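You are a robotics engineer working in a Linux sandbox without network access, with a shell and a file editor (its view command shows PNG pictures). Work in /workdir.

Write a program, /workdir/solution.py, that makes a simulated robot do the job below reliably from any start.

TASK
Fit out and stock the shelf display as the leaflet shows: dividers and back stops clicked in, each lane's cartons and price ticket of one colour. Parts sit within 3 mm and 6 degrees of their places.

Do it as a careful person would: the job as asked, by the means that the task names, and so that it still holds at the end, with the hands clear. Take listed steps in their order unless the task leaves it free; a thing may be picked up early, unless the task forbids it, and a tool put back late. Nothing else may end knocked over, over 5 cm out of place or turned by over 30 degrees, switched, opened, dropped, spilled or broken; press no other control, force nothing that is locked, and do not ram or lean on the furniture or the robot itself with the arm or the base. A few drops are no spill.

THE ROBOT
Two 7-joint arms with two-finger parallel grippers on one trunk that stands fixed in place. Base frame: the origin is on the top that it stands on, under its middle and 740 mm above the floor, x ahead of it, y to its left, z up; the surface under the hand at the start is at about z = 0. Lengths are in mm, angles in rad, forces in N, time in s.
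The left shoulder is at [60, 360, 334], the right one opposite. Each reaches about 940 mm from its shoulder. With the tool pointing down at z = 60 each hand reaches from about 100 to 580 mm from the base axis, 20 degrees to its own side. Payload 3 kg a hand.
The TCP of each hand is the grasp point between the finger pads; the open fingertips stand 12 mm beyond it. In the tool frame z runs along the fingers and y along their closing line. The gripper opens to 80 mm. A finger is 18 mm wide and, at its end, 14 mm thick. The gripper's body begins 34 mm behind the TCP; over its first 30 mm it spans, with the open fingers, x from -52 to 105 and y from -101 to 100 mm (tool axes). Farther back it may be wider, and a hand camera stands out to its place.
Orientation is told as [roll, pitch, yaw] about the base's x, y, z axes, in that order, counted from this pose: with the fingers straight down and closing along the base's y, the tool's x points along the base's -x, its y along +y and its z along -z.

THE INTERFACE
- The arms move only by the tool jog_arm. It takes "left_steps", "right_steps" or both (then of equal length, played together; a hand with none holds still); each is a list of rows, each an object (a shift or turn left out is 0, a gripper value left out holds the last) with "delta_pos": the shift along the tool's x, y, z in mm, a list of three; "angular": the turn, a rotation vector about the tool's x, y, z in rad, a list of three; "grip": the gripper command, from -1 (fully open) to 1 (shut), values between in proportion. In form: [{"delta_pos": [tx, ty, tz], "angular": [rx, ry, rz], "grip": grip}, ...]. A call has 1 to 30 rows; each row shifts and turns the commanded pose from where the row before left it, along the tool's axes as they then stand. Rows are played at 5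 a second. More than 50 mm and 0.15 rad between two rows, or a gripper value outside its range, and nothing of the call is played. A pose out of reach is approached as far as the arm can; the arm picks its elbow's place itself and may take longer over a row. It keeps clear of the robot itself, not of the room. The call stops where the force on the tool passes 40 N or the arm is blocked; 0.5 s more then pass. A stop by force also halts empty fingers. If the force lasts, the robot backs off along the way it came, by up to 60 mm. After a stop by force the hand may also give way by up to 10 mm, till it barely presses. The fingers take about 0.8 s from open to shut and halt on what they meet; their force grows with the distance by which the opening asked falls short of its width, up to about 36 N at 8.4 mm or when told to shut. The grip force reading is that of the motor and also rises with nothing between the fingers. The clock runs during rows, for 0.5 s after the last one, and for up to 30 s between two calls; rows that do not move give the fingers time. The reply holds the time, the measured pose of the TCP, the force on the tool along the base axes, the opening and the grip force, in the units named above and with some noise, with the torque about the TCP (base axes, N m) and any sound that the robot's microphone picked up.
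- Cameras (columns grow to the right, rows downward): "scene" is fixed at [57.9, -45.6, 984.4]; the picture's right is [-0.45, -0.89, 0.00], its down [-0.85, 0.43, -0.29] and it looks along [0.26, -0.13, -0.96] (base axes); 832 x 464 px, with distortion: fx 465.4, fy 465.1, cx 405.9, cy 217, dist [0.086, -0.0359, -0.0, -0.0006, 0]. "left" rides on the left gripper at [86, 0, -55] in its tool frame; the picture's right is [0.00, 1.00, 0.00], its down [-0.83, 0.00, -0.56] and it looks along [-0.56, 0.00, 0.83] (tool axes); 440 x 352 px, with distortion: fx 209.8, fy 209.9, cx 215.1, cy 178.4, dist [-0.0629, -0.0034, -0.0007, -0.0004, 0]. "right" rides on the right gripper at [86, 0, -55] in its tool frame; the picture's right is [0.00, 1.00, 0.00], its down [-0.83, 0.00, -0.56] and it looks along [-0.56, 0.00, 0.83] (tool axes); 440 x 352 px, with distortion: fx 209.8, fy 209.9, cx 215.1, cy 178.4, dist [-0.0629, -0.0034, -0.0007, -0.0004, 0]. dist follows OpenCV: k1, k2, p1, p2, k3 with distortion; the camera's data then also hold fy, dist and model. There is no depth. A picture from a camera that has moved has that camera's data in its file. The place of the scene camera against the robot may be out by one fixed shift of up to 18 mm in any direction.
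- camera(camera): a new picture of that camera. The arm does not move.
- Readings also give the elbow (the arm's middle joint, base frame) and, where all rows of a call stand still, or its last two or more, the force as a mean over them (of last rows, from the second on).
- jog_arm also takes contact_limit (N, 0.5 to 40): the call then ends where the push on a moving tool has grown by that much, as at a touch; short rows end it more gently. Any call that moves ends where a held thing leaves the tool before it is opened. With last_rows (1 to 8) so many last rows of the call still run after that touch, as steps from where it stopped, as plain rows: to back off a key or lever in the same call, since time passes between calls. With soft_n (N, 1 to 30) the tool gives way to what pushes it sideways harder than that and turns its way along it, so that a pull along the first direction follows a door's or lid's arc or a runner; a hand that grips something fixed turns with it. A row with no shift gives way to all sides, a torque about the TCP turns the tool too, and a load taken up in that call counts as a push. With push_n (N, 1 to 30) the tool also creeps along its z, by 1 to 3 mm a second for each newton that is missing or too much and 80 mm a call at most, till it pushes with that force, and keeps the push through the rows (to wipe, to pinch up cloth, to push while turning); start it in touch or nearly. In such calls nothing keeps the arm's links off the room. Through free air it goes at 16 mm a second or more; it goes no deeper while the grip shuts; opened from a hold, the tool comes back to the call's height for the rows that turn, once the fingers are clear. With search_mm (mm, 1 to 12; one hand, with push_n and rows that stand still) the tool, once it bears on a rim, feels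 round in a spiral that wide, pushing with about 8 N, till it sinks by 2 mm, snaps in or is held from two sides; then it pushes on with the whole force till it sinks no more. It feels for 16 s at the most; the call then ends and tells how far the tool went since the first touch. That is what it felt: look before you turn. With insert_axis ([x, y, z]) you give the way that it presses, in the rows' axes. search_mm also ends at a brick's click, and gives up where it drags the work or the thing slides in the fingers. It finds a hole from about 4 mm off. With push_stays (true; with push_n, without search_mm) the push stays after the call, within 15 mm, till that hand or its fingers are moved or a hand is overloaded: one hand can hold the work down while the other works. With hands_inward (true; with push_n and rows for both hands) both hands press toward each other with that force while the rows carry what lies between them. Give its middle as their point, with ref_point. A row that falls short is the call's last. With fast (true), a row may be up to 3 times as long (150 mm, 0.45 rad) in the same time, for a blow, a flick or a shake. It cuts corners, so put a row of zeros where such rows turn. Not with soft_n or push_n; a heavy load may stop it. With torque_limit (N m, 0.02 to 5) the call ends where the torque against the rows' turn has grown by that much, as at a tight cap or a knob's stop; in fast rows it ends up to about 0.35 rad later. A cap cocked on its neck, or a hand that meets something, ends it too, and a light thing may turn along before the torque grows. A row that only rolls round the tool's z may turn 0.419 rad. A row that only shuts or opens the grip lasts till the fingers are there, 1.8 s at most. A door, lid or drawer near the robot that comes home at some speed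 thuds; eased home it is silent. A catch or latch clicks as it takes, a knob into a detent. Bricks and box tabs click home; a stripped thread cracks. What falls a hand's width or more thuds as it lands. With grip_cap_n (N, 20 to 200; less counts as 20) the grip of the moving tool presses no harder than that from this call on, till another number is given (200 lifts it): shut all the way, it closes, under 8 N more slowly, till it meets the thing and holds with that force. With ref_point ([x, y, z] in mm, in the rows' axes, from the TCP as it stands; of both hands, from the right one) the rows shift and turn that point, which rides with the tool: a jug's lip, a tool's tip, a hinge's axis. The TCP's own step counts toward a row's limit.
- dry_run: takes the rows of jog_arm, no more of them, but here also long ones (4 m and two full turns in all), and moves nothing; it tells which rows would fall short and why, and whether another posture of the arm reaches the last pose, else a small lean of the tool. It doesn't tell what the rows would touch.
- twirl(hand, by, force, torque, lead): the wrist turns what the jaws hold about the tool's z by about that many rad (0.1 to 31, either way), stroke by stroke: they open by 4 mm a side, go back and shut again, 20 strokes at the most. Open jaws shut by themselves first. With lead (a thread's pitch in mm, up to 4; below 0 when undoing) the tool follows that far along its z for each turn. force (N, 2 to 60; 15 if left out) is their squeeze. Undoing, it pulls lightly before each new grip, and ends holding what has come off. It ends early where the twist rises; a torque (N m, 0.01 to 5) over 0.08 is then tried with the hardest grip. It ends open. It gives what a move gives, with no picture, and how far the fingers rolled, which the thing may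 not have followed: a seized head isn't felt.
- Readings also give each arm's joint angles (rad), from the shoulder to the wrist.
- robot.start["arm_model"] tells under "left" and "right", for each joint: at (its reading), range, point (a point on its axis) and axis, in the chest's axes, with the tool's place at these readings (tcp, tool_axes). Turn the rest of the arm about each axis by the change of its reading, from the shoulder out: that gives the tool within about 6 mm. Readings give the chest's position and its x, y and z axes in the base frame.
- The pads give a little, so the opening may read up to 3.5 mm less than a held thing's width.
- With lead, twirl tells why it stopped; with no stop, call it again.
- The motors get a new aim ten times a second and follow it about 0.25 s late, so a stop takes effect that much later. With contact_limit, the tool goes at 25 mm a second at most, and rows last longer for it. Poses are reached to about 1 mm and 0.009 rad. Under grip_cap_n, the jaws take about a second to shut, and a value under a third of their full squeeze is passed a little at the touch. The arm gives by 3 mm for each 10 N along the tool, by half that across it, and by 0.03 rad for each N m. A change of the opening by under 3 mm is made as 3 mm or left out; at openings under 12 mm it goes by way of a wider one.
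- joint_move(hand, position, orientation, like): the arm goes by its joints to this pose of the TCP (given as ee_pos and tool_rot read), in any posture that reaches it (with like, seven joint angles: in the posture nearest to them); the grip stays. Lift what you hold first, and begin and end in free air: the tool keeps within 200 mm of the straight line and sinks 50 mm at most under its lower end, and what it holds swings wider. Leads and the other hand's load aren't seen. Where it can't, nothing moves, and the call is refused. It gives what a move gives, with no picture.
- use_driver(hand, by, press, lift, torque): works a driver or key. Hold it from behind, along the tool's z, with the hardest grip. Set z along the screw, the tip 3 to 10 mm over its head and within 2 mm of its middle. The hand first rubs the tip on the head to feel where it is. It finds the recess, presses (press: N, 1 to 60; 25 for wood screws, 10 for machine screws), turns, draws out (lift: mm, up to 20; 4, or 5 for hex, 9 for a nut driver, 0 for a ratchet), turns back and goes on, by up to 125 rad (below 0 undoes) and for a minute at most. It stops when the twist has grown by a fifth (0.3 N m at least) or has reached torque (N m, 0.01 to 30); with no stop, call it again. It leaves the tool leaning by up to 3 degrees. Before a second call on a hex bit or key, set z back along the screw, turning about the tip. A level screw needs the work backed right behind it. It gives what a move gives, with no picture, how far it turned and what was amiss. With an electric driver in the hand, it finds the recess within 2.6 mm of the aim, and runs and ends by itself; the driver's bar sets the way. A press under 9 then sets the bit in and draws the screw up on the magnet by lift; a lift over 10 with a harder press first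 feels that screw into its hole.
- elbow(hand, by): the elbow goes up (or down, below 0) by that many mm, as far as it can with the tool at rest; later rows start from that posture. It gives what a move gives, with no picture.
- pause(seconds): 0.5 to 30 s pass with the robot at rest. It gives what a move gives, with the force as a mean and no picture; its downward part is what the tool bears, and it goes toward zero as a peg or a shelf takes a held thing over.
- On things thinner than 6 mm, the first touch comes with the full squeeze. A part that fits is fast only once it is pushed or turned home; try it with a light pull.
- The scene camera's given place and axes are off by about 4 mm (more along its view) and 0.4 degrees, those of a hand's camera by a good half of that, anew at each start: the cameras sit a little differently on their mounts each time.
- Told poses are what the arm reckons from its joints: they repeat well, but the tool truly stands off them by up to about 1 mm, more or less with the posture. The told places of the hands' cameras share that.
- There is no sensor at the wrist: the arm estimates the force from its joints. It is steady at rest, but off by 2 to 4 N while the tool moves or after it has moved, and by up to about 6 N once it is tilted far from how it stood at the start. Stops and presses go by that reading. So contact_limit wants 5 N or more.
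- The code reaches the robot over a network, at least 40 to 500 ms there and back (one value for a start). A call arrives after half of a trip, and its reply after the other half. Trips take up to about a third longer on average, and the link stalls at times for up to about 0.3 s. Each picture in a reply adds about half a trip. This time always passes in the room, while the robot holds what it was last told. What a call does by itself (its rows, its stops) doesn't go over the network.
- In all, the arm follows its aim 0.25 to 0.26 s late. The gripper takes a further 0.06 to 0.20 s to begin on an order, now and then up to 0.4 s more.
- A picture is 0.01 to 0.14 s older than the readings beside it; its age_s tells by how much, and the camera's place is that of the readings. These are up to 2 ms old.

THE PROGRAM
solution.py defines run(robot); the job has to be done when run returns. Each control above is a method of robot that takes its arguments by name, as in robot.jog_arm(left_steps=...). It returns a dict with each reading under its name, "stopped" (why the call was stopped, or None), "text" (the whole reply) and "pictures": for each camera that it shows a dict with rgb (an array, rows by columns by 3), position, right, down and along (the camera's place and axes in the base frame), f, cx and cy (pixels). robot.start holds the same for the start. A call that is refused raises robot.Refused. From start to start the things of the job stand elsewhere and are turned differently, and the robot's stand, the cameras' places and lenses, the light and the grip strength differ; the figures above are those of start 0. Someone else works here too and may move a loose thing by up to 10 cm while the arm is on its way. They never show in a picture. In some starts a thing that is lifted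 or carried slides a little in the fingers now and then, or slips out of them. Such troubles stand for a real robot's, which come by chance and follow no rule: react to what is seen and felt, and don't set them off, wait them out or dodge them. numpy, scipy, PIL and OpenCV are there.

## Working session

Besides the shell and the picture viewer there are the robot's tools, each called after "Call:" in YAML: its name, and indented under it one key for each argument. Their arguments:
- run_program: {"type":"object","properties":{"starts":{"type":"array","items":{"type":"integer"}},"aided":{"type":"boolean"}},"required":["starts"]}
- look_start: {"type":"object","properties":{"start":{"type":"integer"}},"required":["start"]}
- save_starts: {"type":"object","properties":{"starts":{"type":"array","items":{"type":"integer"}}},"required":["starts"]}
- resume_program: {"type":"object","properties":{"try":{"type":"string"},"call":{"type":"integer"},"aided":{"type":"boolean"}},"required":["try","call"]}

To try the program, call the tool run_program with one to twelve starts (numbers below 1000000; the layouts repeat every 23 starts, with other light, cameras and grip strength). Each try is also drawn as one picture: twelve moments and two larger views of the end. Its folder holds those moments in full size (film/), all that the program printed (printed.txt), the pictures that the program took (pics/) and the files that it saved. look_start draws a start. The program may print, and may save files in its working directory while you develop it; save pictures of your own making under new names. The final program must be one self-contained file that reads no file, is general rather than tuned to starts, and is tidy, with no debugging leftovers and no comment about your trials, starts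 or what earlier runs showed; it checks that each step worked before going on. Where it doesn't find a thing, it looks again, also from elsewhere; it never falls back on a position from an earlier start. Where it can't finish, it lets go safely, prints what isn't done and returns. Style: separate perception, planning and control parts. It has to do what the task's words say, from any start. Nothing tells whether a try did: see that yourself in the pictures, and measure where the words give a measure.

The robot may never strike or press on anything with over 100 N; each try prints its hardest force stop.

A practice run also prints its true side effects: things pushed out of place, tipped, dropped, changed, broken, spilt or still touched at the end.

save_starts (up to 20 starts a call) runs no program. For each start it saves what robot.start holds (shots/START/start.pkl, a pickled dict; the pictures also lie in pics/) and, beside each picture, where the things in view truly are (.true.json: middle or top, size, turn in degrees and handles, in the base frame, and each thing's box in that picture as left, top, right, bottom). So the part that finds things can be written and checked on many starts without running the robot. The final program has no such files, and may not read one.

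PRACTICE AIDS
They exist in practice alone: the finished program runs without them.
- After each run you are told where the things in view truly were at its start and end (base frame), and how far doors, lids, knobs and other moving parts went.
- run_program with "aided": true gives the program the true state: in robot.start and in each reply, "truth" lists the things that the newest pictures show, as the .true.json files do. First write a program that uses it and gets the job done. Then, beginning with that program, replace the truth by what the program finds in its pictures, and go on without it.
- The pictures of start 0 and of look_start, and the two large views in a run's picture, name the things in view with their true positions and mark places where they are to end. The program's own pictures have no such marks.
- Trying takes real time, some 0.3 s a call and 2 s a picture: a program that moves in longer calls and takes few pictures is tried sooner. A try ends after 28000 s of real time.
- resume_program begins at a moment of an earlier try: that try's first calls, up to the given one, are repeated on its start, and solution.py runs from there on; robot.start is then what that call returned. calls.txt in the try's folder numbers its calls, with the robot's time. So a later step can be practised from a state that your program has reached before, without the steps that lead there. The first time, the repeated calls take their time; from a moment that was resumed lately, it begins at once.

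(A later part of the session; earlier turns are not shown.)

```bash
cd /workdir && cat src/d_models.py src/e_finding.py
```

```text
# =============================================================================
# THE KIT: shapes of its parts, each upright on its origin with its front toward -y
# =============================================================================

PLATE = 7.0  # thickness of the base's plate
BOARD = 8.0  # thickness of the boards that the parts come on
CLIP_HEIGHT = 8.0
PITCH = 66.0
LANES = PITCH * np.array([-1, 0, 1])
DIVIDER_PLACES = PITCH * np.array([-1.5, -0.5, 0.5, 1.5])
HEADER_ROW, STOP_ROW, CARTON_ROWS, FENCE_ROW, TICKET_ROW = 86.0, 34.0, (-2.5, -39.5), -64.0, -88.0
LANE_COLOURS = ("blue", "orange", "green")
HALF_TURN = pose(turn=rot_z(np.pi))
BLEED = 0.3  # how far a bright background eats into a block's outline


def base_model():
    """The base's edges and boxes: a plate with walled sockets, which narrow from their mouths to the parts' size."""
    lines, spans = [], [(-113, 113, -98, 98, 0, PLATE)]
    floor, mouth, outer = 0.45, 1.5, 3.5

    def wall(a, b, outward, height, corners=(0, 0), free=True):
        a, b, outward = np.array([*a, PLATE]), np.array([*b, PLATE]), np.array([*outward, 0.0])
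        for facing, low, high in ((-outward, floor, mouth), (outward, outer, outer))[:1 + free]:
            for shift, cue in ((low * outward, "dark"), (high * outward + height * Z, "light")):
                lines.append(Edges.line(a + shift, b + shift, facing, -Z, cue))
        along = outer * unit(b - a)
        spans.append(np.column_stack([a - corners[0] * along + mouth * outward,
                                      b + corners[1] * along + outer * outward + height * Z]).ravel())

    def slot(x, y, kind, free_ends=True):
        length, width = kind.size[:2] / 2
        for side in (-1, 1):
            wall((x - length, y + side * width), (x + length, y + side * width), (0, side), kind.rim)
            wall((x + side * length, y - width), (x + side * length, y + width), (side, 0), kind.rim, (1, 1), free_ends)

    def seat(x, closed, open_end, kind, free_sides=True):
        width, back = kind.size[0] / 2, np.sign(closed - open_end)
        wall((x - width, closed), (x + width, closed), (0, back), kind.rim)
        for side in (-1, 1):
            inner = x + side * width
            wall((inner, closed), (inner, open_end), (side, 0), kind.rim, (1, 0), free_sides or abs(inner) > 100)

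    for x in DIVIDER_PLACES:
        seat(x, 70, 58, DIVIDER)
        seat(x, -70, -58, DIVIDER, False)
    for x in LANES:
        seat(x, STOP_ROW + 17, STOP_ROW - 17, STOP)
        slot(x, FENCE_ROW, FENCE, False)
        slot(x, TICKET_ROW, TICKET)
    slot(0, HEADER_ROW, HEADER)
    for side in (-1, 1):
        lines.append(Edges.line((-113, side * 98, PLATE - 0.5), (113, side * 98, PLATE - 0.5), Z, side * Y, "grey", 4))
        lines.append(Edges.line((side * 113, -98, PLATE - 0.5), (side * 113, 98, PLATE - 0.5), Z, side * X, "grey", 4))
    return Edges.joined(lines), Boxes.spanning(*spans)


def pad_edges(opening):
    """The outline of the dark finger pads, in the tool's frame."""
    lines = []
    for side in (-1, 1):
        corners = [(x, 0.3 + side * (opening / 2 + y), z) for x, y, z in
                   ((-9.0, 2, -5.4), (-9.0, 8.36, -5.4), (8.6, 9.44, -4.5), (8.6, 9.27, 9.5), (8.6, 1.5, 9.5))]
        faces = ((-Z, -X), (-Z, side * Y), (X, side * Y), (X, Z))
        lines += [Edges.line(a, b, *pair, "dark", step=1.5) for a, b, pair in zip(corners, corners[1:], faces)]
    return Edges.joined(lines)


def leaflet_model():
    """The outline of the leaning A3 sheet and of its view from above, and the room that its stand takes."""
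    lines = []
    for (left, right, low, high), cue in (((-210, 210, 0, 297), "grey"), (LEAFLET_PLAN, "dark")):
        corners = [(left, high, 0), (left, low, 0), (right, low, 0), (right, high, 0)]
        for a, b, side in zip(corners, corners[1:], (-X, -Y, X)):
            lines.append(Edges.line(a, b, Z, side, cue, crease=True, step=6))
    boxes = Boxes.spanning((-212, 212, 0, 300, -12, 2)).at(LEAFLET_SHEET)
    boxes += Boxes.spanning(*[(-212, 212, 10 + 0.577 * high, 215, 0, high) for high in (70, 140, 210)])
    return Edges.joined(lines).at(LEAFLET_SHEET), boxes


class Kind:
    """A kind of part. `outline` gives its edges for a colour, and `sides` the turns that lay it on its other faces.

    `heading` is the span of heights at which print covers more of its colour than it does as far up from its foot."""

    def __init__(self, name, size, rim, colours, boxes=None, outline=None, sides=(), heading=None, clicks=False):
        self.name, self.size, self.rim, self.colours, self.clicks = name, np.array(size, float), rim, colours, clicks
        self.middle, self.heading = self.size[2] / 2 * Z, heading
        self.upside_down = pose(2 * self.middle, rot_y(np.pi))
        self.boxes = boxes or Boxes(self.middle, self.size / 2)
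        self.edges = {colour: outline(colour) if outline else block_outline(size, colour) for colour in colours}
        self.skin = self.boxes.skin(4.0 if max(size) < 100 else 8.0)
        self.likenesses = [np.eye(4)] if boxes else [np.eye(4), HALF_TURN]
        self.rests = [np.eye(4)]
        for turn in sides:
            lying = pose(-turn @ self.middle, turn)
            self.rests.append(shifted(lying, -self.boxes.at(lying).corners()[..., 2].min() * Z))

    def rest_of(self, where):
        """The rest that is most like a pose, but for a turn about the vertical and for the part's symmetries."""
        rests = [rest @ like for rest in self.rests for like in self.likenesses]
        return max(rests, key=lambda rest: rest[2, :3] @ where[2, :3])


def block_outline(size, colour):
    x, y, z = np.array(size) / (2, 2, 1) - BLEED * np.array([1, size[1] > 10, 1])
    low = BLEED * (size[1] < 10)
    return Edges.prism([(-y, low), (y, low), (y, z), (-y, z)], x, colour, 2.5 if x < 50 else 5)


def stop_outline(colour):
    return (Edges.prism([(-17, 0), (17, 0), (17, 6), (-13, 6), (-13, 58), (-17, 58)], 18, colour, 2.0)
            + Edges.prism([(-13, 6), (13, 6), (-13, 37.5)], 1.7, colour, 3.0))


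def fence_outline(colour):
    """Only a fence's top is sure to look bright; its ends count for more, as they alone may show from above."""
    block = block_outline((44, 3, 38), colour)
    half, _, top = block.point.max(0)
    ends = [Edges.line((x, -1.5, top), (x, 1.5, top), Z, x * X, colour, 0.5, True, 0.6) for x in (-half, half)]
    block.cue[block.point[:, 2] < top - 0.1] = CUE["shaded"]
    return Edges.joined([block, *ends])


QUARTER = np.pi / 2
DIVIDER = Kind("divider", (7, 140, 50), 10, ("white",),
               Boxes.spanning((-3.5, 3.5, 0, 70, 0, 50), (-3.5, 3.5, -70, 0, 0, 27))
               + Boxes.spanning((-3.5, 3.5, 0, 73.7, -22, 0)).at(pose((0, -70, 27), rot_x(np.arctan2(23, 70)))),
               lambda colour: Edges.prism([(-70, 0), (70, 0), (70, 50), (0, 50), (-70, 27)], 3.5, colour, 3),
               (rot_y(QUARTER), rot_y(-QUARTER)), clicks=True)
STOP = Kind("back stop", (36, 34, 58), 6, ("purple",),
            Boxes.spanning((-18, 18, -17, -13, 0, 58), (-18, 18, -13, 17, 0, 6), (-2, 2, -13, 4, 6, 17),
                           (-2, 2, -13, -6, 17, 29)),
            stop_outline, (rot_x(QUARTER), rot_y(QUARTER), rot_y(-QUARTER), rot_x(-np.pi + np.arctan2(52, 30))),
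            clicks=True)
FENCE = Kind("fence", (44, 3, 38), 10, ("white",), outline=fence_outline, sides=(rot_x(QUARTER),))
CARTON = Kind("carton", (50, 34, 80), 0, LANE_COLOURS, sides=(rot_x(QUARTER), rot_y(QUARTER)), heading=(55, 73))
TICKET = Kind("ticket", (48, 3, 30), 7, LANE_COLOURS, sides=(rot_x(QUARTER),), heading=(22.5, 26.5))
HEADER = Kind("header", (200, 4, 125), 21, ("yellow",), sides=(rot_x(QUARTER),), heading=(92, 118))


@dataclass(eq=False)
class Board:
    """A flat thing that parts stand on; its plate is the first of its boxes.

    `stands` are the kinds and poses of the parts that come in its clips, and `handles` those of pairs of walls by which
    it can be gripped. It may be slid by `leeway` mm from where it stood."""
    name: str
    boxes: Boxes
    stands: list
    handles: list = ()
    leeway: float = 0.0

    def __post_init__(self):
        self.plate, self.height = self.boxes[:1], 2 * self.boxes.half[0, 2]


def holder_boxes(plate, clips):
    return Boxes.spanning((*plate, 0, BOARD), *[(*clip, BOARD, BOARD + CLIP_HEIGHT) for clip in clips])


def wall_pairs(name, size, spots, floor, yaw=0.0):
    kind = Kind(name, size, 0, ("dark",))
    return [(kind, flat_pose(x, y, yaw, floor)) for x, y in spots]


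BASE_EDGES, BASE_BOXES = base_model()
BASE_BULK = Boxes.spanning((-113, 113, -98, 98, 0, PLATE + 10), (-105, 105, 80, 92, 0, PLATE + 21))
BASE = Board("base", BASE_BOXES, [],
             wall_pairs("header's slot", (18, 11, 21), [(x, HEADER_ROW) for x in LANES], PLATE)
             + wall_pairs("stop's seat", (18, 43, 6), [(x, STOP_ROW - 7) for x in LANES], PLATE, QUARTER)
             + wall_pairs("front slots", (18, 34, 7), [(x, (FENCE_ROW + TICKET_ROW) / 2) for x in LANES], PLATE), 85.0)
RACK_COLUMNS, TRAY_COLUMNS = (-69, -23, 23, 69), (-75, 0, 75)
RACK = Board("rack", holder_boxes((-103, 103, -80, 166), [(x - 10, x + 10, 149, 161) for x in (-74, 74)]
                                  + [(x - 7, x + 7, y - 8, y + 8) for x in RACK_COLUMNS for y in (-52, 52)]),
             [(DIVIDER, pose((x, 0, BOARD))) for x in RACK_COLUMNS] + [(HEADER, pose((0, 155, BOARD)))])
TRAY_CLIPS = [(x, y) for y in (0, -48) for x in TRAY_COLUMNS]
TRAY = Board("tray", holder_boxes((-113, 113, -70, 93), [(x - 13, x + 13, y - 5, y + 5) for x, y in TRAY_CLIPS]),
             [(TICKET if y else FENCE, pose((x, y, BOARD))) for x, y in TRAY_CLIPS],
             wall_pairs("tray's clip", (26, 10, CLIP_HEIGHT), TRAY_CLIPS, BOARD), 42.0)
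TRAY_STOPS = [pose((x, 66, BOARD)) for x in TRAY_COLUMNS]
LEAFLET_SHEET = pose(turn=rot_x(np.pi / 3))
LEAFLET_PLAN = (61.5, 140.5, 13, 81.5)
LEAFLET_EDGES, LEAFLET_BOXES = leaflet_model()


@dataclass(eq=False)
class Seat:
    """A part's place in the base's frame; `lane` counts from the left, for parts that go by colour."""
    kind: Kind
    pose: np.ndarray
    lane: int = None

    def colour(self, lanes):
        return self.kind.colours[0] if self.lane is None else lanes[self.lane]


def lane_seats(kind, y):
    return [Seat(kind, pose((LANES[lane], y, PLATE)), lane if len(kind.colours) > 1 else None) for lane in (0, 2, 1)]


# The leaflet's steps. Within a step the middle lane comes last, so that the fingers have neighbours only there.
STEPS = [[Seat(DIVIDER, pose((x, 0, PLATE))) for x in DIVIDER_PLACES],
         lane_seats(STOP, STOP_ROW), lane_seats(FENCE, FENCE_ROW), *[lane_seats(CARTON, y) for y in CARTON_ROWS],
         lane_seats(TICKET, TICKET_ROW), [Seat(HEADER, pose((0, HEADER_ROW, PLATE)))]]
SEATS = [seat for step in STEPS for seat in step]


# =============================================================================
# PERCEPTION: finding the bench, the kit and the cameras' true places
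# =============================================================================

MAP_STEP = 4.0
MAP_POINTS = np.stack(np.meshgrid(np.arange(-120, 900, MAP_STEP), np.arange(-1300, 640, MAP_STEP), [0.0],
                                  indexing="ij"), -1)[:, :, 0]


def from_above(views, colour, z=0.0):
    """For each view a map of the colour on a level plane; NaN where the view does not show it."""
    points = MAP_POINTS + z * Z
    return np.array([np.where(view.shows(points), view.share_at(colour, points), np.nan) for view in views])


def bench_ends(views):
    """How far the bench's wood is seen to reach ahead and to the right."""
    wood = (np.nan_to_num(from_above(views, "wood")).max(0) > 0.6).astype(np.uint8)
    wood = cv2.morphologyEx(wood, cv2.MORPH_OPEN, np.ones((7, 7), np.uint8))
    _, labels, stats, _ = cv2.connectedComponentsWithStats(wood)
    wood = np.isin(labels, 1 + np.nonzero(stats[1:, cv2.CC_STAT_AREA] > 1500)[0])
    if not wood.any():
        return 0.0, 0.0
    return MAP_POINTS[wood.sum(1) > 25, 0, 0].max(initial=0.0), MAP_POINTS[0, wood.sum(0) > 25, 1].min(initial=0.0)


def rough_mount(view, told):
    """A hand camera's place on its tool, from where a picture shows the finger pads."""
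    view.camera, view.depth[:] = view.tool @ told, np.inf
    traces = Traces(view, pad_edges(view.opening).at(view.tool), reach=20)
    trials = grid_of(np.arange(-6.5, 6.6, 0.5), np.arange(-6.5, 6.6, 0.5), np.arange(-9, 11.1, 1.0))
    slope = -traces.sensitivity(view.eye)[:, :3] @ view.camera[:3, :3]
    return told @ pose(trials[traces.merit(trials @ slope.T).argmax()])


def calibrate(views, mounts, marks, others=Boxes(), pads=4.0):
    """The cameras' mounts that make all views agree on the finger pads and on marks given as (edges, pose)."""
    doubt = np.concatenate([[2.5, 2.5, 3.5, 0.005, 0.005, 0.005]] * 2 + [[3, 3, 0.03]] * len(marks))
    change = np.zeros(len(doubt))

    def mount(hand):
        own = change[6 * HANDS.index(hand):][:6]
        return mounts[hand] @ pose(own[:3], rot_of(own[3:]))

    for spread in (3, 2.5, 2, 1.5, 1.2, 1):
        square, pull = np.diag(1 / doubt ** 2), -change / doubt ** 2
        for view in views:
            view.camera, depth = view.tool @ mount(view.hand), view.depth
            view.depth = np.full_like(depth, np.inf)
            found = [(Traces(view, pad_edges(view.opening).at(view.tool), reach=5), None)]
            view.depth = depth
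            for k, (edges, where) in enumerate(marks):
                placed = edges.at(moved(where, change[12 + 3 * k:][:3] @ FLAT_MOVES))
                found.append((Traces(view, placed, others, reach=5), k))
            for traces, k in found:
                slope, first = np.zeros((len(traces), len(doubt))), 6 * HANDS.index(view.hand)
                slope[:, first:first + 6] = -traces.sensitivity(view.eye) @ np.kron(np.eye(2), view.camera[:3, :3])
                offset, strength = traces.nearest(spread)
                weight = robust_weights(offset, strength, spread)
                if k is None:
                    weight *= pads / sum(other.hand == view.hand for other in views)
                else:
                    slope[:, 12 + 3 * k:15 + 3 * k] = traces.sensitivity(marks[k][1][:3, 3]) @ FLAT_MOVES.T
                    weight *= 40 / (weight.sum() + 80)
                square, pull = square + slope.T @ (slope * weight[:, None]), pull + slope.T @ (weight * offset)
        change += np.linalg.solve(square, pull)
    return {hand: mount(hand) for hand in HANDS}


def best_places(views, inside, around, yaws, z, count=1):
    """The best poses of a flat grey shape; it and the wood round it are given as boxes."""
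    maps = from_above(views, "grey", z)
    vote = (np.nansum(2 * maps - 1, 0) / np.maximum(np.isfinite(maps).sum(0), 1)).astype(np.float32)
    cells = np.arange(-60, 61) * MAP_STEP
    cells = grid_of(cells, cells, [0.0]).reshape(len(cells), len(cells), 3)
    scores = []
    for yaw in yaws:
        shape, whole = (boxes.at(flat_pose(0, 0, yaw)).distance(cells).min(-1) <= 0 for boxes in (inside, around))
        rim = whole & ~shape
        scores.append(cv2.filter2D(vote, -1, shape / shape.sum() - rim / rim.sum(), borderType=cv2.BORDER_CONSTANT))
    scores, found = np.array(scores), []
    for _ in range(count):
        k, i, j = np.unravel_index(scores.argmax(), scores.shape)
        found.append(flat_pose(*MAP_POINTS[i, j, :2], yaws[k]))
        scores[:, max(i - 25, 0):i + 25, max(j - 25, 0):j + 25] = -9
    return found


def find_base(views):
    plate = BASE_BOXES[:1]
    rough = best_places(views, plate, plate.grown(14), np.arange(36) * np.pi / 36, PLATE, 2)
    views = sorted(views, key=lambda view: -view.shows(apply(rough[0], BASE_EDGES.point)).sum())[:5]
    fits = [fit(BASE_EDGES[::4], BASE_BOXES, guess @ turn, views, (8, 8, 0.06))
            for guess in rough for turn in (np.eye(4), HALF_TURN)]
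    best = max(fits, key=lambda found: found.match)
    return best.pose if best.match > 0.25 else None


def find_leaflet(views):
    """The leaflet's pose, and the lanes' colours from left to right as its view from above shows them."""
    rough = best_places(views, Boxes.spanning((-210, 210, 0, 24, -1, 1)), Boxes.spanning((-240, 240, -20, 24, -1, 1)),
                        np.linspace(-0.4, 0.4, 21) - np.pi / 2, 0.0, 3)
    left, right, low, high = LEAFLET_PLAN
    lanes = np.array([grid_of(np.linspace(-5, 5, 4) + (left + right) / 2 + 0.35 * PITCH * lane,
                              low + np.linspace(0.25, 0.55, 6) * (high - low), [0.0]) for lane in (-1, 0, 1)])
    for guess in rough:
        where = fit(LEAFLET_EDGES, Boxes(), guess, views, (14, 14, 0.04)).pose
        points = apply(where @ LEAFLET_SHEET, lanes)
        seen = np.array([view.shows(points) for view in views])
        shares = {colour: (np.array([view.share_at(colour, points) for view in views]) * seen).sum((0, 2))
                  / np.maximum(seen.sum((0, 2)), 1) for colour in LANE_COLOURS}
        for order in itertools.permutations(LANE_COLOURS):
            if min(shares[colour][lane] for lane, colour in enumerate(order)) > 0.25:
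                return where, order
    return None, None


def silhouette(view, boxes):
    """The boxes' shape in the picture, with a margin, and the pixel at which it begins."""
    corners = boxes.corners()
    pixels = np.clip(view.pixels(corners).reshape(-1, 2), -150, 600)
    origin = np.floor(pixels.min(0)).astype(int) - 3
    shape = np.zeros(np.ceil(pixels.max(0) - origin + 4).astype(int)[::-1], np.float32)
    for outline in corners:
        view.paint(shape, outline, 1.0, origin)
    return shape, origin


def rough_poses(view, kind, colour, rests, floor_at):
    """Rough poses at which the kind's silhouette fits the picture's patches of a colour."""
    vote, found, pad = view.votes(colour), [], 400
    _, _, stats, centres = cv2.connectedComponentsWithStats((vote > 0.2).astype(np.uint8))
    vote = np.pad(vote, pad)
    for (_, _, width, height, area), centre in zip(stats[1:], centres[1:]):
        trials, reach = [], min(int(max(width, height) / 2) + 2, 90)
        for rest in rests if area > 40 else ():
            middle = apply(rest, kind.middle)[2]
            floor = floor_at(view.at_height(centre, middle))
            if floor is None:
                continue
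            x, y, _ = view.at_height(centre, floor + middle)
            for yaw in np.arange(0, 2 * np.pi / len(kind.likenesses), min(0.262, 8 / kind.size[:2].max())):
                shape, origin = silhouette(view, kind.boxes.at(flat_pose(x, y, yaw, floor) @ rest))
                if area < 0.3 * shape.sum():
                    continue
                rim = 0.7 * (cv2.dilate(shape, np.ones((7, 7), np.uint8)) - shape)
                (left, top), (right, bottom) = origin + pad - reach, origin + pad + reach + shape.shape[::-1]
                score = cv2.matchTemplate(vote[top:bottom, left:right], shape - rim, cv2.TM_CCORR)
                _, best, _, shift = cv2.minMaxLoc(score / (shape.sum() + rim.sum()))
                spot = view.at_height(centre + shift - reach, floor + middle)
                trials.append((best, flat_pose(*spot[:2], yaw, floor) @ rest))
        found += distinct([trial for trial in trials if trial[0] > 0.4], kind, 12, 0.5)[:3]
    return found


def distinct(rated, kind, distance, angle):
    """The best of the rated poses, leaving out those near a better one."""
    kept = []
    for score, where in sorted(rated, key=lambda entry: -entry[0]):
        if all(np.any(np.array(misplacement(kind, where, other)) > (distance, angle)) for _, other in kept):
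            kept.append((score, where))
    return kept


def misplacement(kind, a, b):
    """Distance between the middles of two poses of a part, and the least angle between them."""
    cosine = max((np.trace(a[:3, :3].T @ (b @ like)[:3, :3]) - 1) / 2 for like in kind.likenesses)
    return np.linalg.norm(apply(a, kind.middle) - apply(b, kind.middle)), np.arccos(np.clip(cosine, -1, 1))


def agreement(views, kind, colour, where, others):
    """How well the pictures' colours bear out a part at a pose: from -1 to 1."""
    points, areas = apply(where, kind.skin[0]), kind.skin[1] @ where[:3, :3].T
    total = weight = 0.0
    for view in views:
        rays = view.eye - points
        sizes = (areas * rays).sum(1) / np.linalg.norm(rays, axis=1) ** 3
        seen = sizes > 0
        seen[seen] = view.shows(points[seen], others + kind.boxes.at(where))
        if seen.any():
            votes = sampled(view.votes(colour), view.pixels(points[seen]))
            total, weight = total + votes @ sizes[seen], weight + np.maximum(np.abs(votes), 0.4) @ sizes[seen]
    return total / max(weight, 1e-3)


def print_lead(views, kind, colour, where, others):
    """By how much the print on a part bears out its pose rather than the same pose upside down."""
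    width, depth, _ = kind.size / 2
    total, weight = 0.0, 20.0
    for view, side in itertools.product(views, (-1, 1)):
        heading = grid_of(np.linspace(-0.75, 0.75, 12) * width, [side * depth], np.linspace(*kind.heading, 6))
        points = apply(where, np.array([heading, apply(kind.upside_down, heading)]))
        ray = view.eye - points.mean((0, 1))
        facing = side * where[:3, 1] @ unit(ray)
        seen = view.shows(points.reshape(-1, 3), others).reshape(2, -1).all(0)
        if facing > 0.25 and seen.any():
            purity = np.log(sampled(view.smooth, view.pixels(points[:, seen])) + 12) @ CUE[colour][:3]
            sharpness = min(facing * view.focal[0] / np.linalg.norm(ray), 1.0) ** 2
            total, weight = total + sharpness * (purity[1] - purity[0]).sum(), weight + sharpness * seen.sum()
    return total / weight


def find_loose(views, kind, colour, rests, floor_at, others):
    """Scores and poses of the parts of one kind and colour that the pictures show, the surest first."""
    rough = [entry for view in views for entry in rough_poses(view, kind, colour, rests, floor_at)]
    rated = []
    for _, guess in distinct(rough, kind, 9, 0.3)[:24]:
        if agreement(views, kind, colour, guess, others) > 0.2:
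            found = fit(kind.edges[colour], kind.boxes, guess, views, (8, 8, 8 / kind.size[:2].max()), others=others)
            rated.append((found.match * agreement(views, kind, colour, found.pose, others), found.pose))
    kept = []
    for score, where in sorted(rated, key=lambda entry: -entry[0]):
        if kind.boxes.at(where).gap(Boxes.joined(kind.boxes.at(other) for _, other in kept)) > -2:
            kept.append((score, where))
    return kept


def holder_model(holder):
    """The edges and boxes of a holder that is still full."""
    edges = Edges.joined(kind.edges[kind.colours[0]].at(where) for kind, where in holder.stands if kind is not TICKET)
    return edges, Boxes.joined([holder.boxes] + [kind.boxes.at(where) for kind, where in holder.stands if kind is not FENCE])


def find_holder(model, guesses, views):
    fits = [fit(*model, guess, views, (6, 6, 0.06)) for guess in guesses]
    best = max(fits, key=lambda found: found.match, default=None)
    return best.pose if best and best.match > 0.3 else None


def ticket_colours(views, poses, others):
    """The colours of the tickets at these poses; there is one of each."""
    face = grid_of(np.linspace(-22, 22, 12), [-1.5, 1.5], np.linspace(12, 30, 7))
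    shares = []
    for where in poses:
        points = apply(where, face)
        seen = [view.shows(points, others + TICKET.boxes.at(where)) for view in views]
        shares.append({colour: sum((view.share_at(colour, points) * some).sum() for view, some in zip(views, seen))
                       for colour in LANE_COLOURS})
    return max(itertools.permutations(LANE_COLOURS),
               key=lambda order: sum(np.sqrt(share[colour]) for share, colour in zip(shares, order)))
```

```bash
cd /workdir && cat src/h_rig.py src/i_arms.py; cat dev/trace.py dev/hook.py dev/build.sh dev/load.py dev/why.py
```

```text
# =============================================================================
# CONTROL: the robot's calls
# =============================================================================

class Setback(Exception):
    """A step did not work out; the job goes on from what it knows, after a new look at `point` if that is given."""

    def __init__(self, what, point=None):
        super().__init__(what)
        self.point = point


class Rig:
    """The robot's controls in terms of poses, with its latest readings."""

    def __init__(self, robot):
        self.robot, self.reply = robot, robot.start
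        self.aim = {hand: self.tool(hand) for hand in HANDS}
        self.told_mount = {hand: inverse(self.tool(hand)) @ View(robot.start["pictures"][hand]).camera
                           for hand in HANDS}
        self.mount = dict(self.told_mount)
        self.snaps = 0
        self.is_cramped = False  # whether the last jog ended at the limits of the arm itself

    def _call(self, control, **arguments):
        reply = getattr(self.robot, control)(**arguments)
        self.snaps += sum(line.startswith("heard") and "snap" in line for line in reply.get("text", "").splitlines())
        return reply

    def joints(self, hand):
        return np.array(self.reply[hand + "_joint angles"], float)

    def tool(self, hand):
        turn = Rotation.from_euler("xyz", self.reply[hand + "_tool_rot"]).as_matrix() @ TOOL_DOWN
        return pose(self.reply[hand + "_ee_pos"], turn)

    def opening(self, hand):
        return float(self.reply[hand + "_finger_gap"])

    def force(self, hand):
        return np.array(self.reply[hand + "_force"], float)

    def view(self, hand, picture):
        view = View(picture, hand, self.opening(hand), {side: self.joints(side) for side in HANDS})
        view.tool = view.camera @ inverse(self.told_mount[hand])
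        view.mount_at(self.mount[hand])
        return view

    def look(self, hand):
        return self.view(hand, self._call("camera", camera=hand)["pictures"][hand])

    def hop(self, hand, joints):
        """A short move by the joints; tells whether the robot took it on."""
        tool = tool_pose(hand, joints)
        angles = Rotation.from_matrix(tool[:3, :3] @ TOOL_DOWN).as_euler("xyz")
        try:
            self.reply = self._call("joint_move", hand=hand, position=tool[:3, 3].tolist(),
                                    orientation=angles.tolist(), like=joints.tolist())
        except self.robot.Refused:
            return False
        self.aim[hand] = self.tool(hand) if self.reply["stopped"] else tool
        if self.reply["stopped"]:
            raise Setback(f"the {hand} arm was {self.reply['stopped']}", self.aim[hand][:3, 3])
        return True

    def jog(self, hand, *tools, step=10.0, rest=0, **limits):
        """Moves the tool along straight lines by `step` mm a row, and tells whether it got there."""
        chain = spaced([self.aim[hand], *tools], step)
        chain += chain[-1:] * rest
        for first in range(0, len(chain) - 1, 30):
            some = chain[first:first + 31]
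            self.reply = self._call("jog_arm", **{hand + "_steps": rows_along(some)}, **limits)
            here, stopped = self.tool(hand), self.reply["stopped"] or ""
            lag = 0 if stopped or "push_n" in limits else apart(here, some[-1])[0]
            self.is_cramped = ("robot's body" in stopped or lag > 8 and "contact_limit" in limits
                               or lag > 2 and any("out of reach" in key for key in self.reply))
            if "row's line" in stopped:
                self.aim[hand] = min(spaced(some, 0.2), key=lambda tool: apart(tool, here)[0])
            else:
                self.aim[hand] = here if stopped or self.is_cramped or "push_n" in limits else some[-1]
            if stopped or self.is_cramped:
                return False
        return True

    def press(self, hand, force, search):
        """Pushes straight down, feeling round for a hole if asked to; tells whether one was found."""
        feeling = {"search_mm": 3} if search else {}
        self.jog(hand, rest=10, push_n=force, insert_axis=(-self.aim[hand][2, :3]).tolist(), **feeling)
        return "held from two sides" in (self.reply["stopped"] or "")

    def corrected(self, hand, tool):
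        """What to aim at to reach a tool pose, given by how much the arm now lags behind its aim."""
        aim, here = self.aim[hand], self.tool(hand)
        return pose(tool[:3, 3] + aim[:3, 3] - here[:3, 3], aim[:3, :3] @ here[:3, :3].T @ tool[:3, :3])

    def set_fingers(self, hand, opening, **limits):
        command = float(np.clip(1 - 2 * opening / FULL_OPENING, -1, 1))
        self.reply = self._call("jog_arm", **{hand + "_steps": [{"grip": command}]}, **limits)


def rows_along(tools):
    changes = [inverse(a) @ b for a, b in zip(tools, tools[1:])]
    return [{"delta_pos": change[:3, 3].tolist(), "angular": rotvec_of(change[:3, :3]).tolist()} for change in changes]


# =============================================================================
# CONTROL: moving through free space and looking round
# =============================================================================

SURVEY_HEIGHT = 410.0
LONGEST_HOP = 520.0


class NoWay(Setback):
    pass


class Arms:
    """Moves one arm at a time round what is known of the workplace."""

    def __init__(self, rig, place):
        self.rig, self.place = rig, place
        self.hold = None
        self.rng = np.random.default_rng(0)

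    def load(self):
        """The boxes of the part that a hand holds."""
        return self.hold.boxes().at(self.rig.tool(self.hold.hand)) if self.hold else Boxes()

    def look(self, hand):
        """A picture in which a held part is blanked out."""
        return self.rig.look(hand).without(self.load().grown(1.0))

    def space(self, hand, height=TALLEST_PART, other=None):
        """The room for an arm that is to stay above a height."""
        obstacles, load = self.place.room(height) + self.place.things(fine=False), None
        if self.hold and self.hold.hand == hand:
            load = spheres_round(self.hold.boxes())
        elif other is None:
            obstacles += self.load()
        return Space(hand, obstacles, self.rig.joints(other_hand(hand)) if other is None else other, load)

    def go(self, hand, joints):
        """Goes to a posture, keeping above the parts as far as the way's two ends allow."""
        space, ends = self.space(hand), np.array([self.rig.joints(hand), joints])
        lowest = (sphere_places(hand, ends, space.load)[..., 2] - space.radius)[:, space.link >= 2].min()
        way = self.space(hand, np.clip(lowest - 15, 0, TALLEST_PART)).way(*ends, self.rng)
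        if way is None:
            raise NoWay(f"the {hand} arm finds no free way")
        for goal in way:
            start = self.rig.joints(hand)
            count = int(np.ceil(np.linalg.norm((goal - start) * JOINT_SWEEP) / LONGEST_HOP))
            for k in range(count):
                self._hop(hand, start + (goal - start) * (k + 1) / count)

    def _hop(self, hand, joints, halvings=2):
        """One move by the joints; if that is refused, shorter ones, and in the end rows of the tool."""
        start = self.rig.joints(hand)
        if self.rig.hop(hand, joints):
            return
        if halvings:
            self._hop(hand, (start + joints) / 2, halvings - 1)
            self._hop(hand, joints, halvings - 1)
            return
        self.rig.jog(hand, *[tool_pose(hand, q) for q in np.linspace(start, joints, 5)[1:]], step=15)
        if np.linalg.norm((self.rig.joints(hand) - joints) * JOINT_SWEEP) > 150:
            raise NoWay(f"the {hand} arm does not reach a posture")

    def rise(self, hand, height):
        """Draws the hand straight up, as far as that is within easy reach."""
        tool, joints = self.rig.aim[hand], self.rig.joints(hand)
        for _ in range(int(np.ceil((height - tool[2, 3]) / 20))):
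            joints, reached = follow(hand, joints, shifted(tool, 20 * Z))
            if not reached or limit_margin(joints) < 0.03:
                break
            tool = shifted(tool, 20 * Z)
        if tool is not self.rig.aim[hand]:
            self.rig.jog(hand, tool, step=20)

    def park(self, hand):
        if np.abs(self.rig.joints(hand) - PARKED).max() > 0.15:
            self.rise(hand, TALLEST_PART + 50)
            self.go(hand, PARKED)

    def look_from(self, hands, cameras):
        """A picture from the first of the camera poses that one of the hands can take, or None."""
        spaces = [self.space(hand, other=PARKED) for hand in hands]
        for camera, space in itertools.product(cameras, spaces):
            hand = space.hand
            joints, cost = space.rated_postures([camera @ inverse(self.rig.mount[hand])], margin=15)
            if len(joints) and cost[0] < 4:
                self.park(other_hand(hand))
                self.rise(hand, TALLEST_PART + 50)
                effort = np.linalg.norm((joints - self.rig.joints(hand)) * JOINT_SWEEP, axis=1) / 1000
                with contextlib.suppress(NoWay):
                    self.go(hand, joints[np.argmin(cost + effort)])
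                    return self.look(hand)
        return None

    def look_round(self, point, distance, headings, hands=None):
        """Pictures of a point from several sides."""
        hands = hands or nearest_hands(point[1])
        views = [self.look_from(hands, cameras_round(point, distance, heading)) for heading in headings]
        return [view for view in views if view]

    def sweep(self, columns):
        """Pictures of the bench from high up: along each column from the near side and from the far side."""
        views = []
        for hand in HANDS:
            mine = [y for y in columns if nearest_hands(y)[0] == hand]
            for x, y, heading in [(250, y, 0.0) for y in mine] + [(540, y, np.pi) for y in mine[::-1]]:
                cameras = [camera_pose((x + shift, y, SURVEY_HEIGHT), heading + turn, 0.35)
                           for shift in (0, 50, -50) for turn in (0, 0.4, -0.4)]
                views.append(self.look_from([hand], cameras))
        return [view for view in views if view]


def nearest_hands(y):
    return HANDS if y > -60 else HANDS[::-1]


# ---- development tracing (not part of the final program) ----
import pickle as _pk
def _P(T): return np.array([*T[:3,3],np.degrees(yaw_of(T)),np.degrees(np.arccos(min(T[2,2],1)))]).round(1)
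def _D(T): return np.array([*T[:3,3],*np.degrees(rotvec_of(T[:3,:3]))]).round(1)
_LOG=open('trace.txt','w'); _J=[None]; _STATES={}
def note(*a):
    r=_J[0].rig.robot if _J[0] else None
    print(f"{r.n:4d} {r.last['t']:6.1f}" if r else '',*a,file=_LOG,flush=True)
_KINDS={k.name:k for k in (DIVIDER,STOP,FENCE,CARTON,TICKET,HEADER)}
_TN={'divider':'divider','back stop':'stop','fence':'fence','carton':'carton','ticket':'ticket','header':'header'}
def _truth(part,where,reach=150):
    T=[t for t in (_J[0].rig.robot.truth or []) if _TN.get(part.kind.name,'base') in t['name']]
    m=apply(where,part.kind.middle)
    if not T: return ''
    t=min(T,key=lambda t:np.linalg.norm(np.array(t['centre'])-m)); d=np.array(t['centre'])-m
    if np.linalg.norm(d)>reach: return ''
    dy=(t['yaw']-np.degrees(yaw_of(where))+90)%180-90
    return f"| true {d.round(1)} dyaw {dy:.0f} tilt {t.get('tilt')}/{np.degrees(np.arccos(min(where[2,2],1))):.0f}"
def _wrap(cls,name,after=None,before=None):
    f=getattr(cls,name)
    def g(self,*a,**k):
        m=before(self,*a,**k) if before else None
        r=f(self,*a,**k)
        if after: after(self,m,r,*a,**k)
        return r
    setattr(cls,name,g)
def _acc(a): return f"{a.hand} c{a.cost:.1f} w{a.grasp.width:.0f} o{a.opening:.1f} tip{apply(a.grasp.tool,(0,0,12)).round(0)} lean{np.degrees(np.arccos(min(1,-a.tools[-1][2,2]))):.0f} n{len(a.tools)} h{a.height:.0f} q{a.joints[0].round(1)}"
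def _state():
    j=_J[0]; d=dict(j.place.__dict__)
    for key in('parts','lost'): d[key]=[(p.kind.name,p.colour,p.pose,SEATS.index(p.seat) if p.seat else None) for p in d[key]]
    for key in('boards','homes'): d[key]={b.name:T for b,T in d[key].items()}
    _STATES[j.rig.robot.n]=dict(place=d,mount=j.rig.mount); _pk.dump(_STATES,open('states.pkl','wb'))
def _carry(self,c,*a):
    _state(); TAG[0]=c.source.part.name
    note(f"CARRY {c.source.part.name} {_P(c.source.where)} -> {_P(c.target.where)} {'seat' if c.target.seat else 'rest'} {'HANDOVER' if c.handover else ''} cost {c.cost:.1f}\n      take {_acc(c.take)}\n      leave {_acc(c.leave)}")
_wrap(Handler,'carry',before=_carry); _wrap(Handler,'drag',before=_carry)
_wrap(Job,'__init__',after=lambda s,m,r,*a:_J.__setitem__(0,s))
_wrap(Job,'look_again',before=lambda s,p:(_state(),note('LOOK AGAIN',p.round(),[q.name for q in s.place.lost])))
_wrap(Job,'survey',after=lambda s,m,r:note('SURVEYED',s.place.lanes,len(s.place.parts),_P(s.place.base)))
_wrap(Watch,'locate',before=lambda s,p,*a,**k:p.pose,after=lambda s,m,r,p,v,doubt,*a,**k:(doubt!=4.0 or r.is_gone()) and note(f"  locate{doubt:.0f}{'F' if k.get('free') else ''} {p.name} {_P(m)[:2]} {_D(inverse(m)@r.pose)} m{r.match:.2f} n{r.seen} t{r.tint:.1f} v{len(v)}",_truth(p,r.pose)))
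_wrap(Watch,'_find_board',after=lambda s,m,r,b,*a:note('  FIND',b.name,None if r is None else _P(r),_LAST[0]))
_wrap(Watch,'locate_board',before=lambda s,b,*a:s.place.boards[b],after=lambda s,m,r,b,*a:note('  '+b.name,None if r is None else _D(inverse(m)@r),_LAST[0]))
_wrap(Watch,'locate_held',after=lambda s,m,r,p,h,v,*a:note('  held',_D(r@inverse(h)),_LAST[1:],_truth(p,v.tool@r)))
_wrap(Watch,'locate_offered',after=lambda s,m,r,p,w,*a:note('  offered',_D(inverse(w)@r),_LAST[0],_truth(p,r)))
_wrap(Watch,'update',before=lambda s,*a:{p:(p.pose,p.seat,p in s.place.lost) for p in s.place.parts+s.place.lost},after=lambda s,m,r,*a:[note('  CHANGED',p.name,_P(p.pose),'lost' if p in s.place.lost else 'unseated' if o[1] and not p.seat else '',_truth(p,p.pose)) for p,o in m.items() if (p in s.place.lost)!=o[2] or p.seat is not o[1] or differ(p.kind,p.pose,o[0],3,.1)])
_wrap(Watch,'surprises',after=lambda s,m,r,*a:r and note('  SURPRISE',np.round(r).tolist()))
_wrap(Handler,'leave',before=lambda s,st,a:s.arms.hold.tries and note('  RELEAVE',_P(st.where),_acc(a)))
_wrap(Setback,'__init__',after=lambda s,m,r,*a:(note('SETBACK',a[0]),_SB.append(a[0])))
_fit=fit; _LAST=['','']
def fit(*a,**k):
    r=_fit(*a,**k); _LAST[:]=[f'm{r.match:.2f} n{r.seen}',*_LAST[1:][-3:],round(float(r.match),2)]; return r
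_GOAL=[None]
_wrap(Handler,'_insert',before=lambda s,t,st:_GOAL.__setitem__(0,(t[-1],st)),after=lambda s,m,r,*a:_GOAL.__setitem__(0,None))
def _jog(s,m,r,h,*a,**k):
    st=(s.reply['stopped'] or '').replace('stopped in ','').replace('the force on the tool changed by as much as was asked; the commanded pose now lies on the row\'s line, as far along as the tool got','touch')
    extra=[x for x in s.reply['text'].split('chest axes')[-1].split('\n')[1:] if x.startswith('heard')]
    if _GOAL[0]:
        g,station=_GOAL[0]; e=station.where[:3,:3].T@(s.tool(h)[:3,3]-g[:3,3])
        if e[2]<station.rim+3 or st: note('   ins',e.round(1),s.force(h),{x:y for x,y in k.items() if x in('push_n','search_mm')} or '',st,extra or '')
    elif st or extra: note('   jog',s.tool(h)[:3,3],s.force(h),st,extra or '')
_wrap(Rig,'jog',after=_jog)
_wrap(Rig,'set_fingers',after=lambda s,m,r,h,o,**k:(o==0 or s.reply['stopped']) and note('  shut',s.opening(h),s.reply[h+'_gripper_force'],s.force(h),s.reply['stopped'] or ''))
_print=print
def print(*a,**k):
    if 'file' in k: return _print(*a,**k)
    if str(a[0]).startswith('Not done'): _LEFT.append(a[0])
    if not isinstance(a[0],Setback): note('PRINT',*a)
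_LEFT=[]; _SB=[]
class _Cap(Exception): pass
def _att(s,*a):
    if len(_SB)>_CAP[0]: raise _Cap()
_CAP=[14]
_wrap(Job,'attempt',before=_att)
def restore(job,state):
    d=dict(state['place'])
    for key in('parts','lost'): d[key]=[Part(_KINDS[k],c,T,None if s is None else SEATS[s]) for k,c,T,s in d[key]]
    for key in('boards','homes'): d[key]={b:d[key][b.name] for b in (BASE,RACK,TRAY)}
    job.place.__dict__.update(d); job.rig.mount=state['mount']


import pickle as _pk, time as _tm, traceback as _tb
np.set_printoptions(precision=1,suppress=True,linewidth=170)
class _Rec:
    def __init__(s,r):
        s._r=r; s.start=r.start; s.Refused=r.Refused; s.last=r.start; s.shots=[]; s.n=0; s.log=[]; s.truth=r.start.get('truth')
        if not all(h in (r.start.get('pictures') or {}) for h in HANDS):
            s.start=s.last=dict(r.pause(seconds=0.5)); s.start['pictures']={h:r.camera(camera=h)['pictures'][h] for h in HANDS}; s.n=3
        for h in HANDS: s._keep(h,s.start)
    def _keep(s,c,r):
        d=dict(r['pictures'][c]); d['rgb']=cv2.imencode('.png',d['rgb'])[1]; d.update(cam=c,truth=r.get('truth'),call=s.n,tag=TAG[0],read={k:v for k,v in s.last.items() if k not in('pictures','truth')}); s.shots.append(d)
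    def __getattr__(s,k):
        f=getattr(s._r,k)
        def g(**a):
            try: r=f(**a)
            except s.Refused as e: print('refused',s.n,k,str(e)[:200],np.round(a.get('like',0),2)); raise
            s.n+=1
            if k=='camera': s._keep(a['camera'],r); s.truth=r.get('truth')
            elif k!='dry_run': s.last=r; s.log.append((s.n,k,a,{k:v for k,v in r.items() if k not in('pictures','truth')}))
            return r
        return g
TAG=['']
_run=run
def run(robot):
    rec=_Rec(robot); t0=_tm.time(); c0=_tm.process_time()
    try: _run(rec)
    except _Cap: _print('CAPPED')
    except Exception: _print(_tb.format_exc()[-700:])
    finally:
        _pk.dump(rec.shots,open('shots.pkl','wb')); _pk.dump(rec.log,open('log.pkl','wb')); _print('real %.0f cpu %.0f sim %.0f calls %d setbacks %d open %d'%(_tm.time()-t0,_tm.process_time()-c0,rec.last['t'],rec.n,len(_SB),len(_LEFT)))
#!/bin/bash
# build.sh [extra.py ...]  -> development build with tracing
cd /workdir; cat src/*.py dev/trace.py "$@" dev/hook.py > solution.py; python3 -m py_compile solution.py && echo built
import glob,pickle,sys,time,json
_src=''.join(open(f).read() for f in sorted(glob.glob('/workdir/src/*.py')))
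open('/tmp/_all.py','w').write(_src)
exec(compile(_src,'/tmp/_all.py','exec'))
np.set_printoptions(precision=2,suppress=True,linewidth=170)
def rundir(run): return glob.glob(f'/workdir/runs/{run:03d}_*')[0] if isinstance(run,int) else f'/workdir/runs/{run[0]:03d}_start{run[1]}'
def log(run): return pickle.load(open(rundir(run)+'/log.pkl','rb'))
def startof(run): return int(rundir(run).split('start')[-1].split('_')[0])
def shots(run):
    S=pickle.load(open(rundir(run)+'/shots.pkl','rb'))
    for s in S:
        if s['rgb'].ndim<3: s['rgb']=cv2.imdecode(s['rgb'],1)
    return S
def start(s): return pickle.load(open(f'/workdir/shots/{s}/start.pkl','rb'))
def toolof(rd,h): return pose(rd[h+'_ee_pos'],Rotation.from_euler('xyz',rd[h+'_tool_rot']).as_matrix()@TOOL_DOWN)
class _R: pass
def rigof(st):
    r=_R(); r.start=st; return Rig(r)
def viewsof(run,calib=True,S=None,ncal=10):
    S=shots(run) if S is None else S
    if isinstance(run,int) and run<10: g=rigof(start(startof(run)))
    else: g=rigof({**S[0]['read'],'pictures':{'left':S[0],'right':S[1]}})
    V=[]
    for s in S:
        if s['cam']=='scene': continue
        g.reply=s['read']; v=g.view(s['cam'],s); v.truth=s['truth']; v.tag=s.get('tag'); v.call=s.get('call'); V.append(v)
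    if calib:
        for h in HANDS:
            W=[v for v in V[:ncal] if v.hand==h and v.opening>60]
            if W: g.mount[h]=rough_mount(W[0],g.told_mount[h])
        g.mount=calibrate([v for v in V[:ncal] if v.opening>60],g.mount,[])
        for v in V: v.mount_at(g.mount[v.hand])
    return g,V
def save(ims,cols,name='/tmp/v.png'):
    ims=list(ims)
    H=max(i.shape[0] for i in ims);W=max(i.shape[1] for i in ims)
    ims=[np.pad(i,((0,H-i.shape[0]),(0,W-i.shape[1]),(0,0))) for i in ims]
    while len(ims)%cols: ims.append(np.zeros_like(ims[0]))
    cv2.imwrite(name,np.vstack([np.hstack(ims[i:i+cols]) for i in range(0,len(ims),cols)])[:,:,::-1])
def draw(v,trs=(),sc=3,crop=None,gain=1.3,text=None):
    im=cv2.resize((np.clip(v.rgb/255*gain,0,1)**.8*255).astype(np.uint8),None,fx=sc,fy=sc,interpolation=cv2.INTER_CUBIC)
    for t in trs:
        for p,m in zip(t.pixel,t.matched()):
            cv2.circle(im,tuple(np.round(((p+.5)*sc-.5)*16).astype(int)),16 if sc>1.5 else 8,(0,255,0) if m>.4 else (255,0,0),-1,cv2.LINE_AA,4)
    if crop: im=im[int(max(crop[2],0)*sc):int(crop[3]*sc),int(max(crop[0],0)*sc):int(crop[1]*sc)]
    im=np.ascontiguousarray(im[::-1,::-1])
    if text is not None: cv2.putText(im,str(text),(4,16),0,.5,(255,255,0),1,cv2.LINE_AA)
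    return im
def P(T): return None if T is None else np.array([*T[:3,3],np.degrees(yaw_of(T)),np.degrees(np.arccos(min(T[2,2],1)))]).round(1)
def D(T): return np.array([*T[:3,3],*np.degrees(rotvec_of(T[:3,:3]))]).round(2)
def layout(n):
    d=pickle.load(open(f'/workdir/dev/lay/{n}.pkl','rb')); W=Workplace(); K={k.name:k for k in (DIVIDER,STOP,FENCE,CARTON,TICKET,HEADER)}
    W.__dict__.update(_boards(d)); W.parts=[Part(K[k],c,T) for k,c,T in d['parts']]; return W
def _boards(d):
    d=dict(d); B={b.name:b for b in (BASE,RACK,TRAY)}
    if 'boards' in d:
        for k in ('boards','homes'): d[k]={B[n]:T for n,T in d[k].items()}
    else:
        d['boards']={b:d.pop(n) for n,b in B.items()}; d['homes']=dict(d['boards']); d.pop('base_home',None)
    return d
def filled(W,seats):
    for seat in seats:
        W=W.without(W.candidates(seat)[:1]); W.parts.append(Part(seat.kind,seat.colour(W.lanes),W.base@seat.pose,seat))
    return W
KINDS={k.name:k for k in (DIVIDER,STOP,FENCE,CARTON,TICKET,HEADER)}
def states(run): return pickle.load(open(rundir(run)+'/states.pkl','rb'))
def placeof(state):
    W=Workplace(); d=_boards(state['place'])
    for key in('parts','lost'): d[key]=[Part(KINDS[k],c,T,None if s is None else SEATS[s]) for k,c,T,s in d[key]]
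    W.__dict__.update(d); return W
class Run:
    """lazy views of a traced run, by call number"""
    def __init__(s,run):
        s.S=pickle.load(open(rundir(run)+'/shots.pkl','rb')); s.st=states(run); s.by={x['call']:x for x in s.S[2:]}
        a=[dict(x,rgb=cv2.imdecode(x['rgb'],1)) for x in s.S[:2]]
        s.rig=rigof({**a[0]['read'],'pictures':{'left':a[0],'right':a[1]}}); s.rig.mount=s.st[min(s.st)]['mount']; s.first=a
        s.trace=open(rundir(run)+'/trace.txt').read().split('\n')
    def view(s,call):
        x=s.by[call]; s.rig.reply=x['read']; v=s.rig.view(x['cam'],dict(x,rgb=cv2.imdecode(x['rgb'],1))); v.truth=x['truth']; v.call=call; return v
    def calls(s,a,b): return [c for c in s.by if a<=c<=b]
    def place(s,call): return placeof(s.st[max(k for k in s.st if k<=call)])
def truepose(t,kind): return pose(np.array(t['centre'])-kind.middle,rot_z(np.radians(t['yaw'])))
def overlay(v,part,where,others=Boxes(),**k):
    return draw(v,[Traces(v,part.edges.at(where),others+part.kind.boxes.at(where),3)],**k)
import collections
def why(W,p,where=None,seat=None,hands=HANDS,taking=True,top=6,grasps=None):
    s=Station(W,p,p.pose if where is None else where,seat=seat); rows=[]; cnt=collections.Counter()
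    for g in grasps or GRASPS[p.kind]:
        T=s.where@g.tool
        if T[2,2]>-.45 or (seat and not g.firm): continue
        pal=PALM.at(T); gaps=[pal.gap(b) for b in (s.room,W.things([p]),FOOT_ROOM)]
        fg=finger_boxes(g.width+(5 if taking else 2.4)).at(T).gap(s.fine if taking else s.snug)
        for h in hands:
            Q=postures(h,T,144); Q=Q[np.abs(Q[:,2])<1.6]; sp=s.spaces[h]
            ok=min(gaps)>2 and fg>taking
            if not len(Q): cnt[h,'noik',ok]+=1; continue
            c=sp.clearance(Q,True); k=c.argmax(); q=Q[k]
            pl=sphere_places(h,q); outer=(sp.link>=2)&(sp.link<7)
            rm=(sp.obstacles.distance(pl[outer])-sp.keep_off[outer]); i,j=np.unravel_index(rm.argmin(),rm.shape)
            acc=ok and s.least_cost(h,g,taking)<np.inf and s.access(h,g)
            cnt[h,'ACC' if acc else 'noway' if c[k]>8 and ok else 'arm' if c[k]<=8 else 'hand',ok]+=1
            rows.append((min(min(gaps)-2,fg-taking,c[k]-8)+100*bool(acc),f"{h[0]} w{g.width} tip{apply(g.tool,(0,0,12)).round(0)} z{g.tool[:3,2].round(2)} x{T[:2,0].round(1)} palm room/things/foot {np.round(gaps)} fing {fg:.1f} arm {c[k]:.0f} (L{sp.link[outer][i]} box{j} {rm.min():.0f}) q{q.round(1)} {acc and round(acc.cost,1)}"))
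    print(P(s.where),{f'{k[0][0]}:{k[1]}{"" if k[2] else "-"}':v for k,v in cnt.items()})
    for r in sorted(rows,key=lambda r:-r[0])[:top]: print('  %.0f'%r[0],r[1])
def near(W,xy,kind): return min((p for p in W.parts if p.kind is kind),key=lambda p:np.linalg.norm(p.pose[:2,3]-xy))
def built(n,steps,more=0):
    W=layout(n)
    for k in range(steps+1):
        while d:=next_drag(W):
            if d.slide: W.move(d.source.board,d.slide[-1])
            else: d.source.part.pose=d.target.where
        W=filled(W,STEPS[k][:more if k==steps else 9])
    return W
def whyseat(W,seat,**k):
    p=W.candidates(seat)[0]; why(W,p,W.base@seat.pose,seat,taking=False,**k)
```

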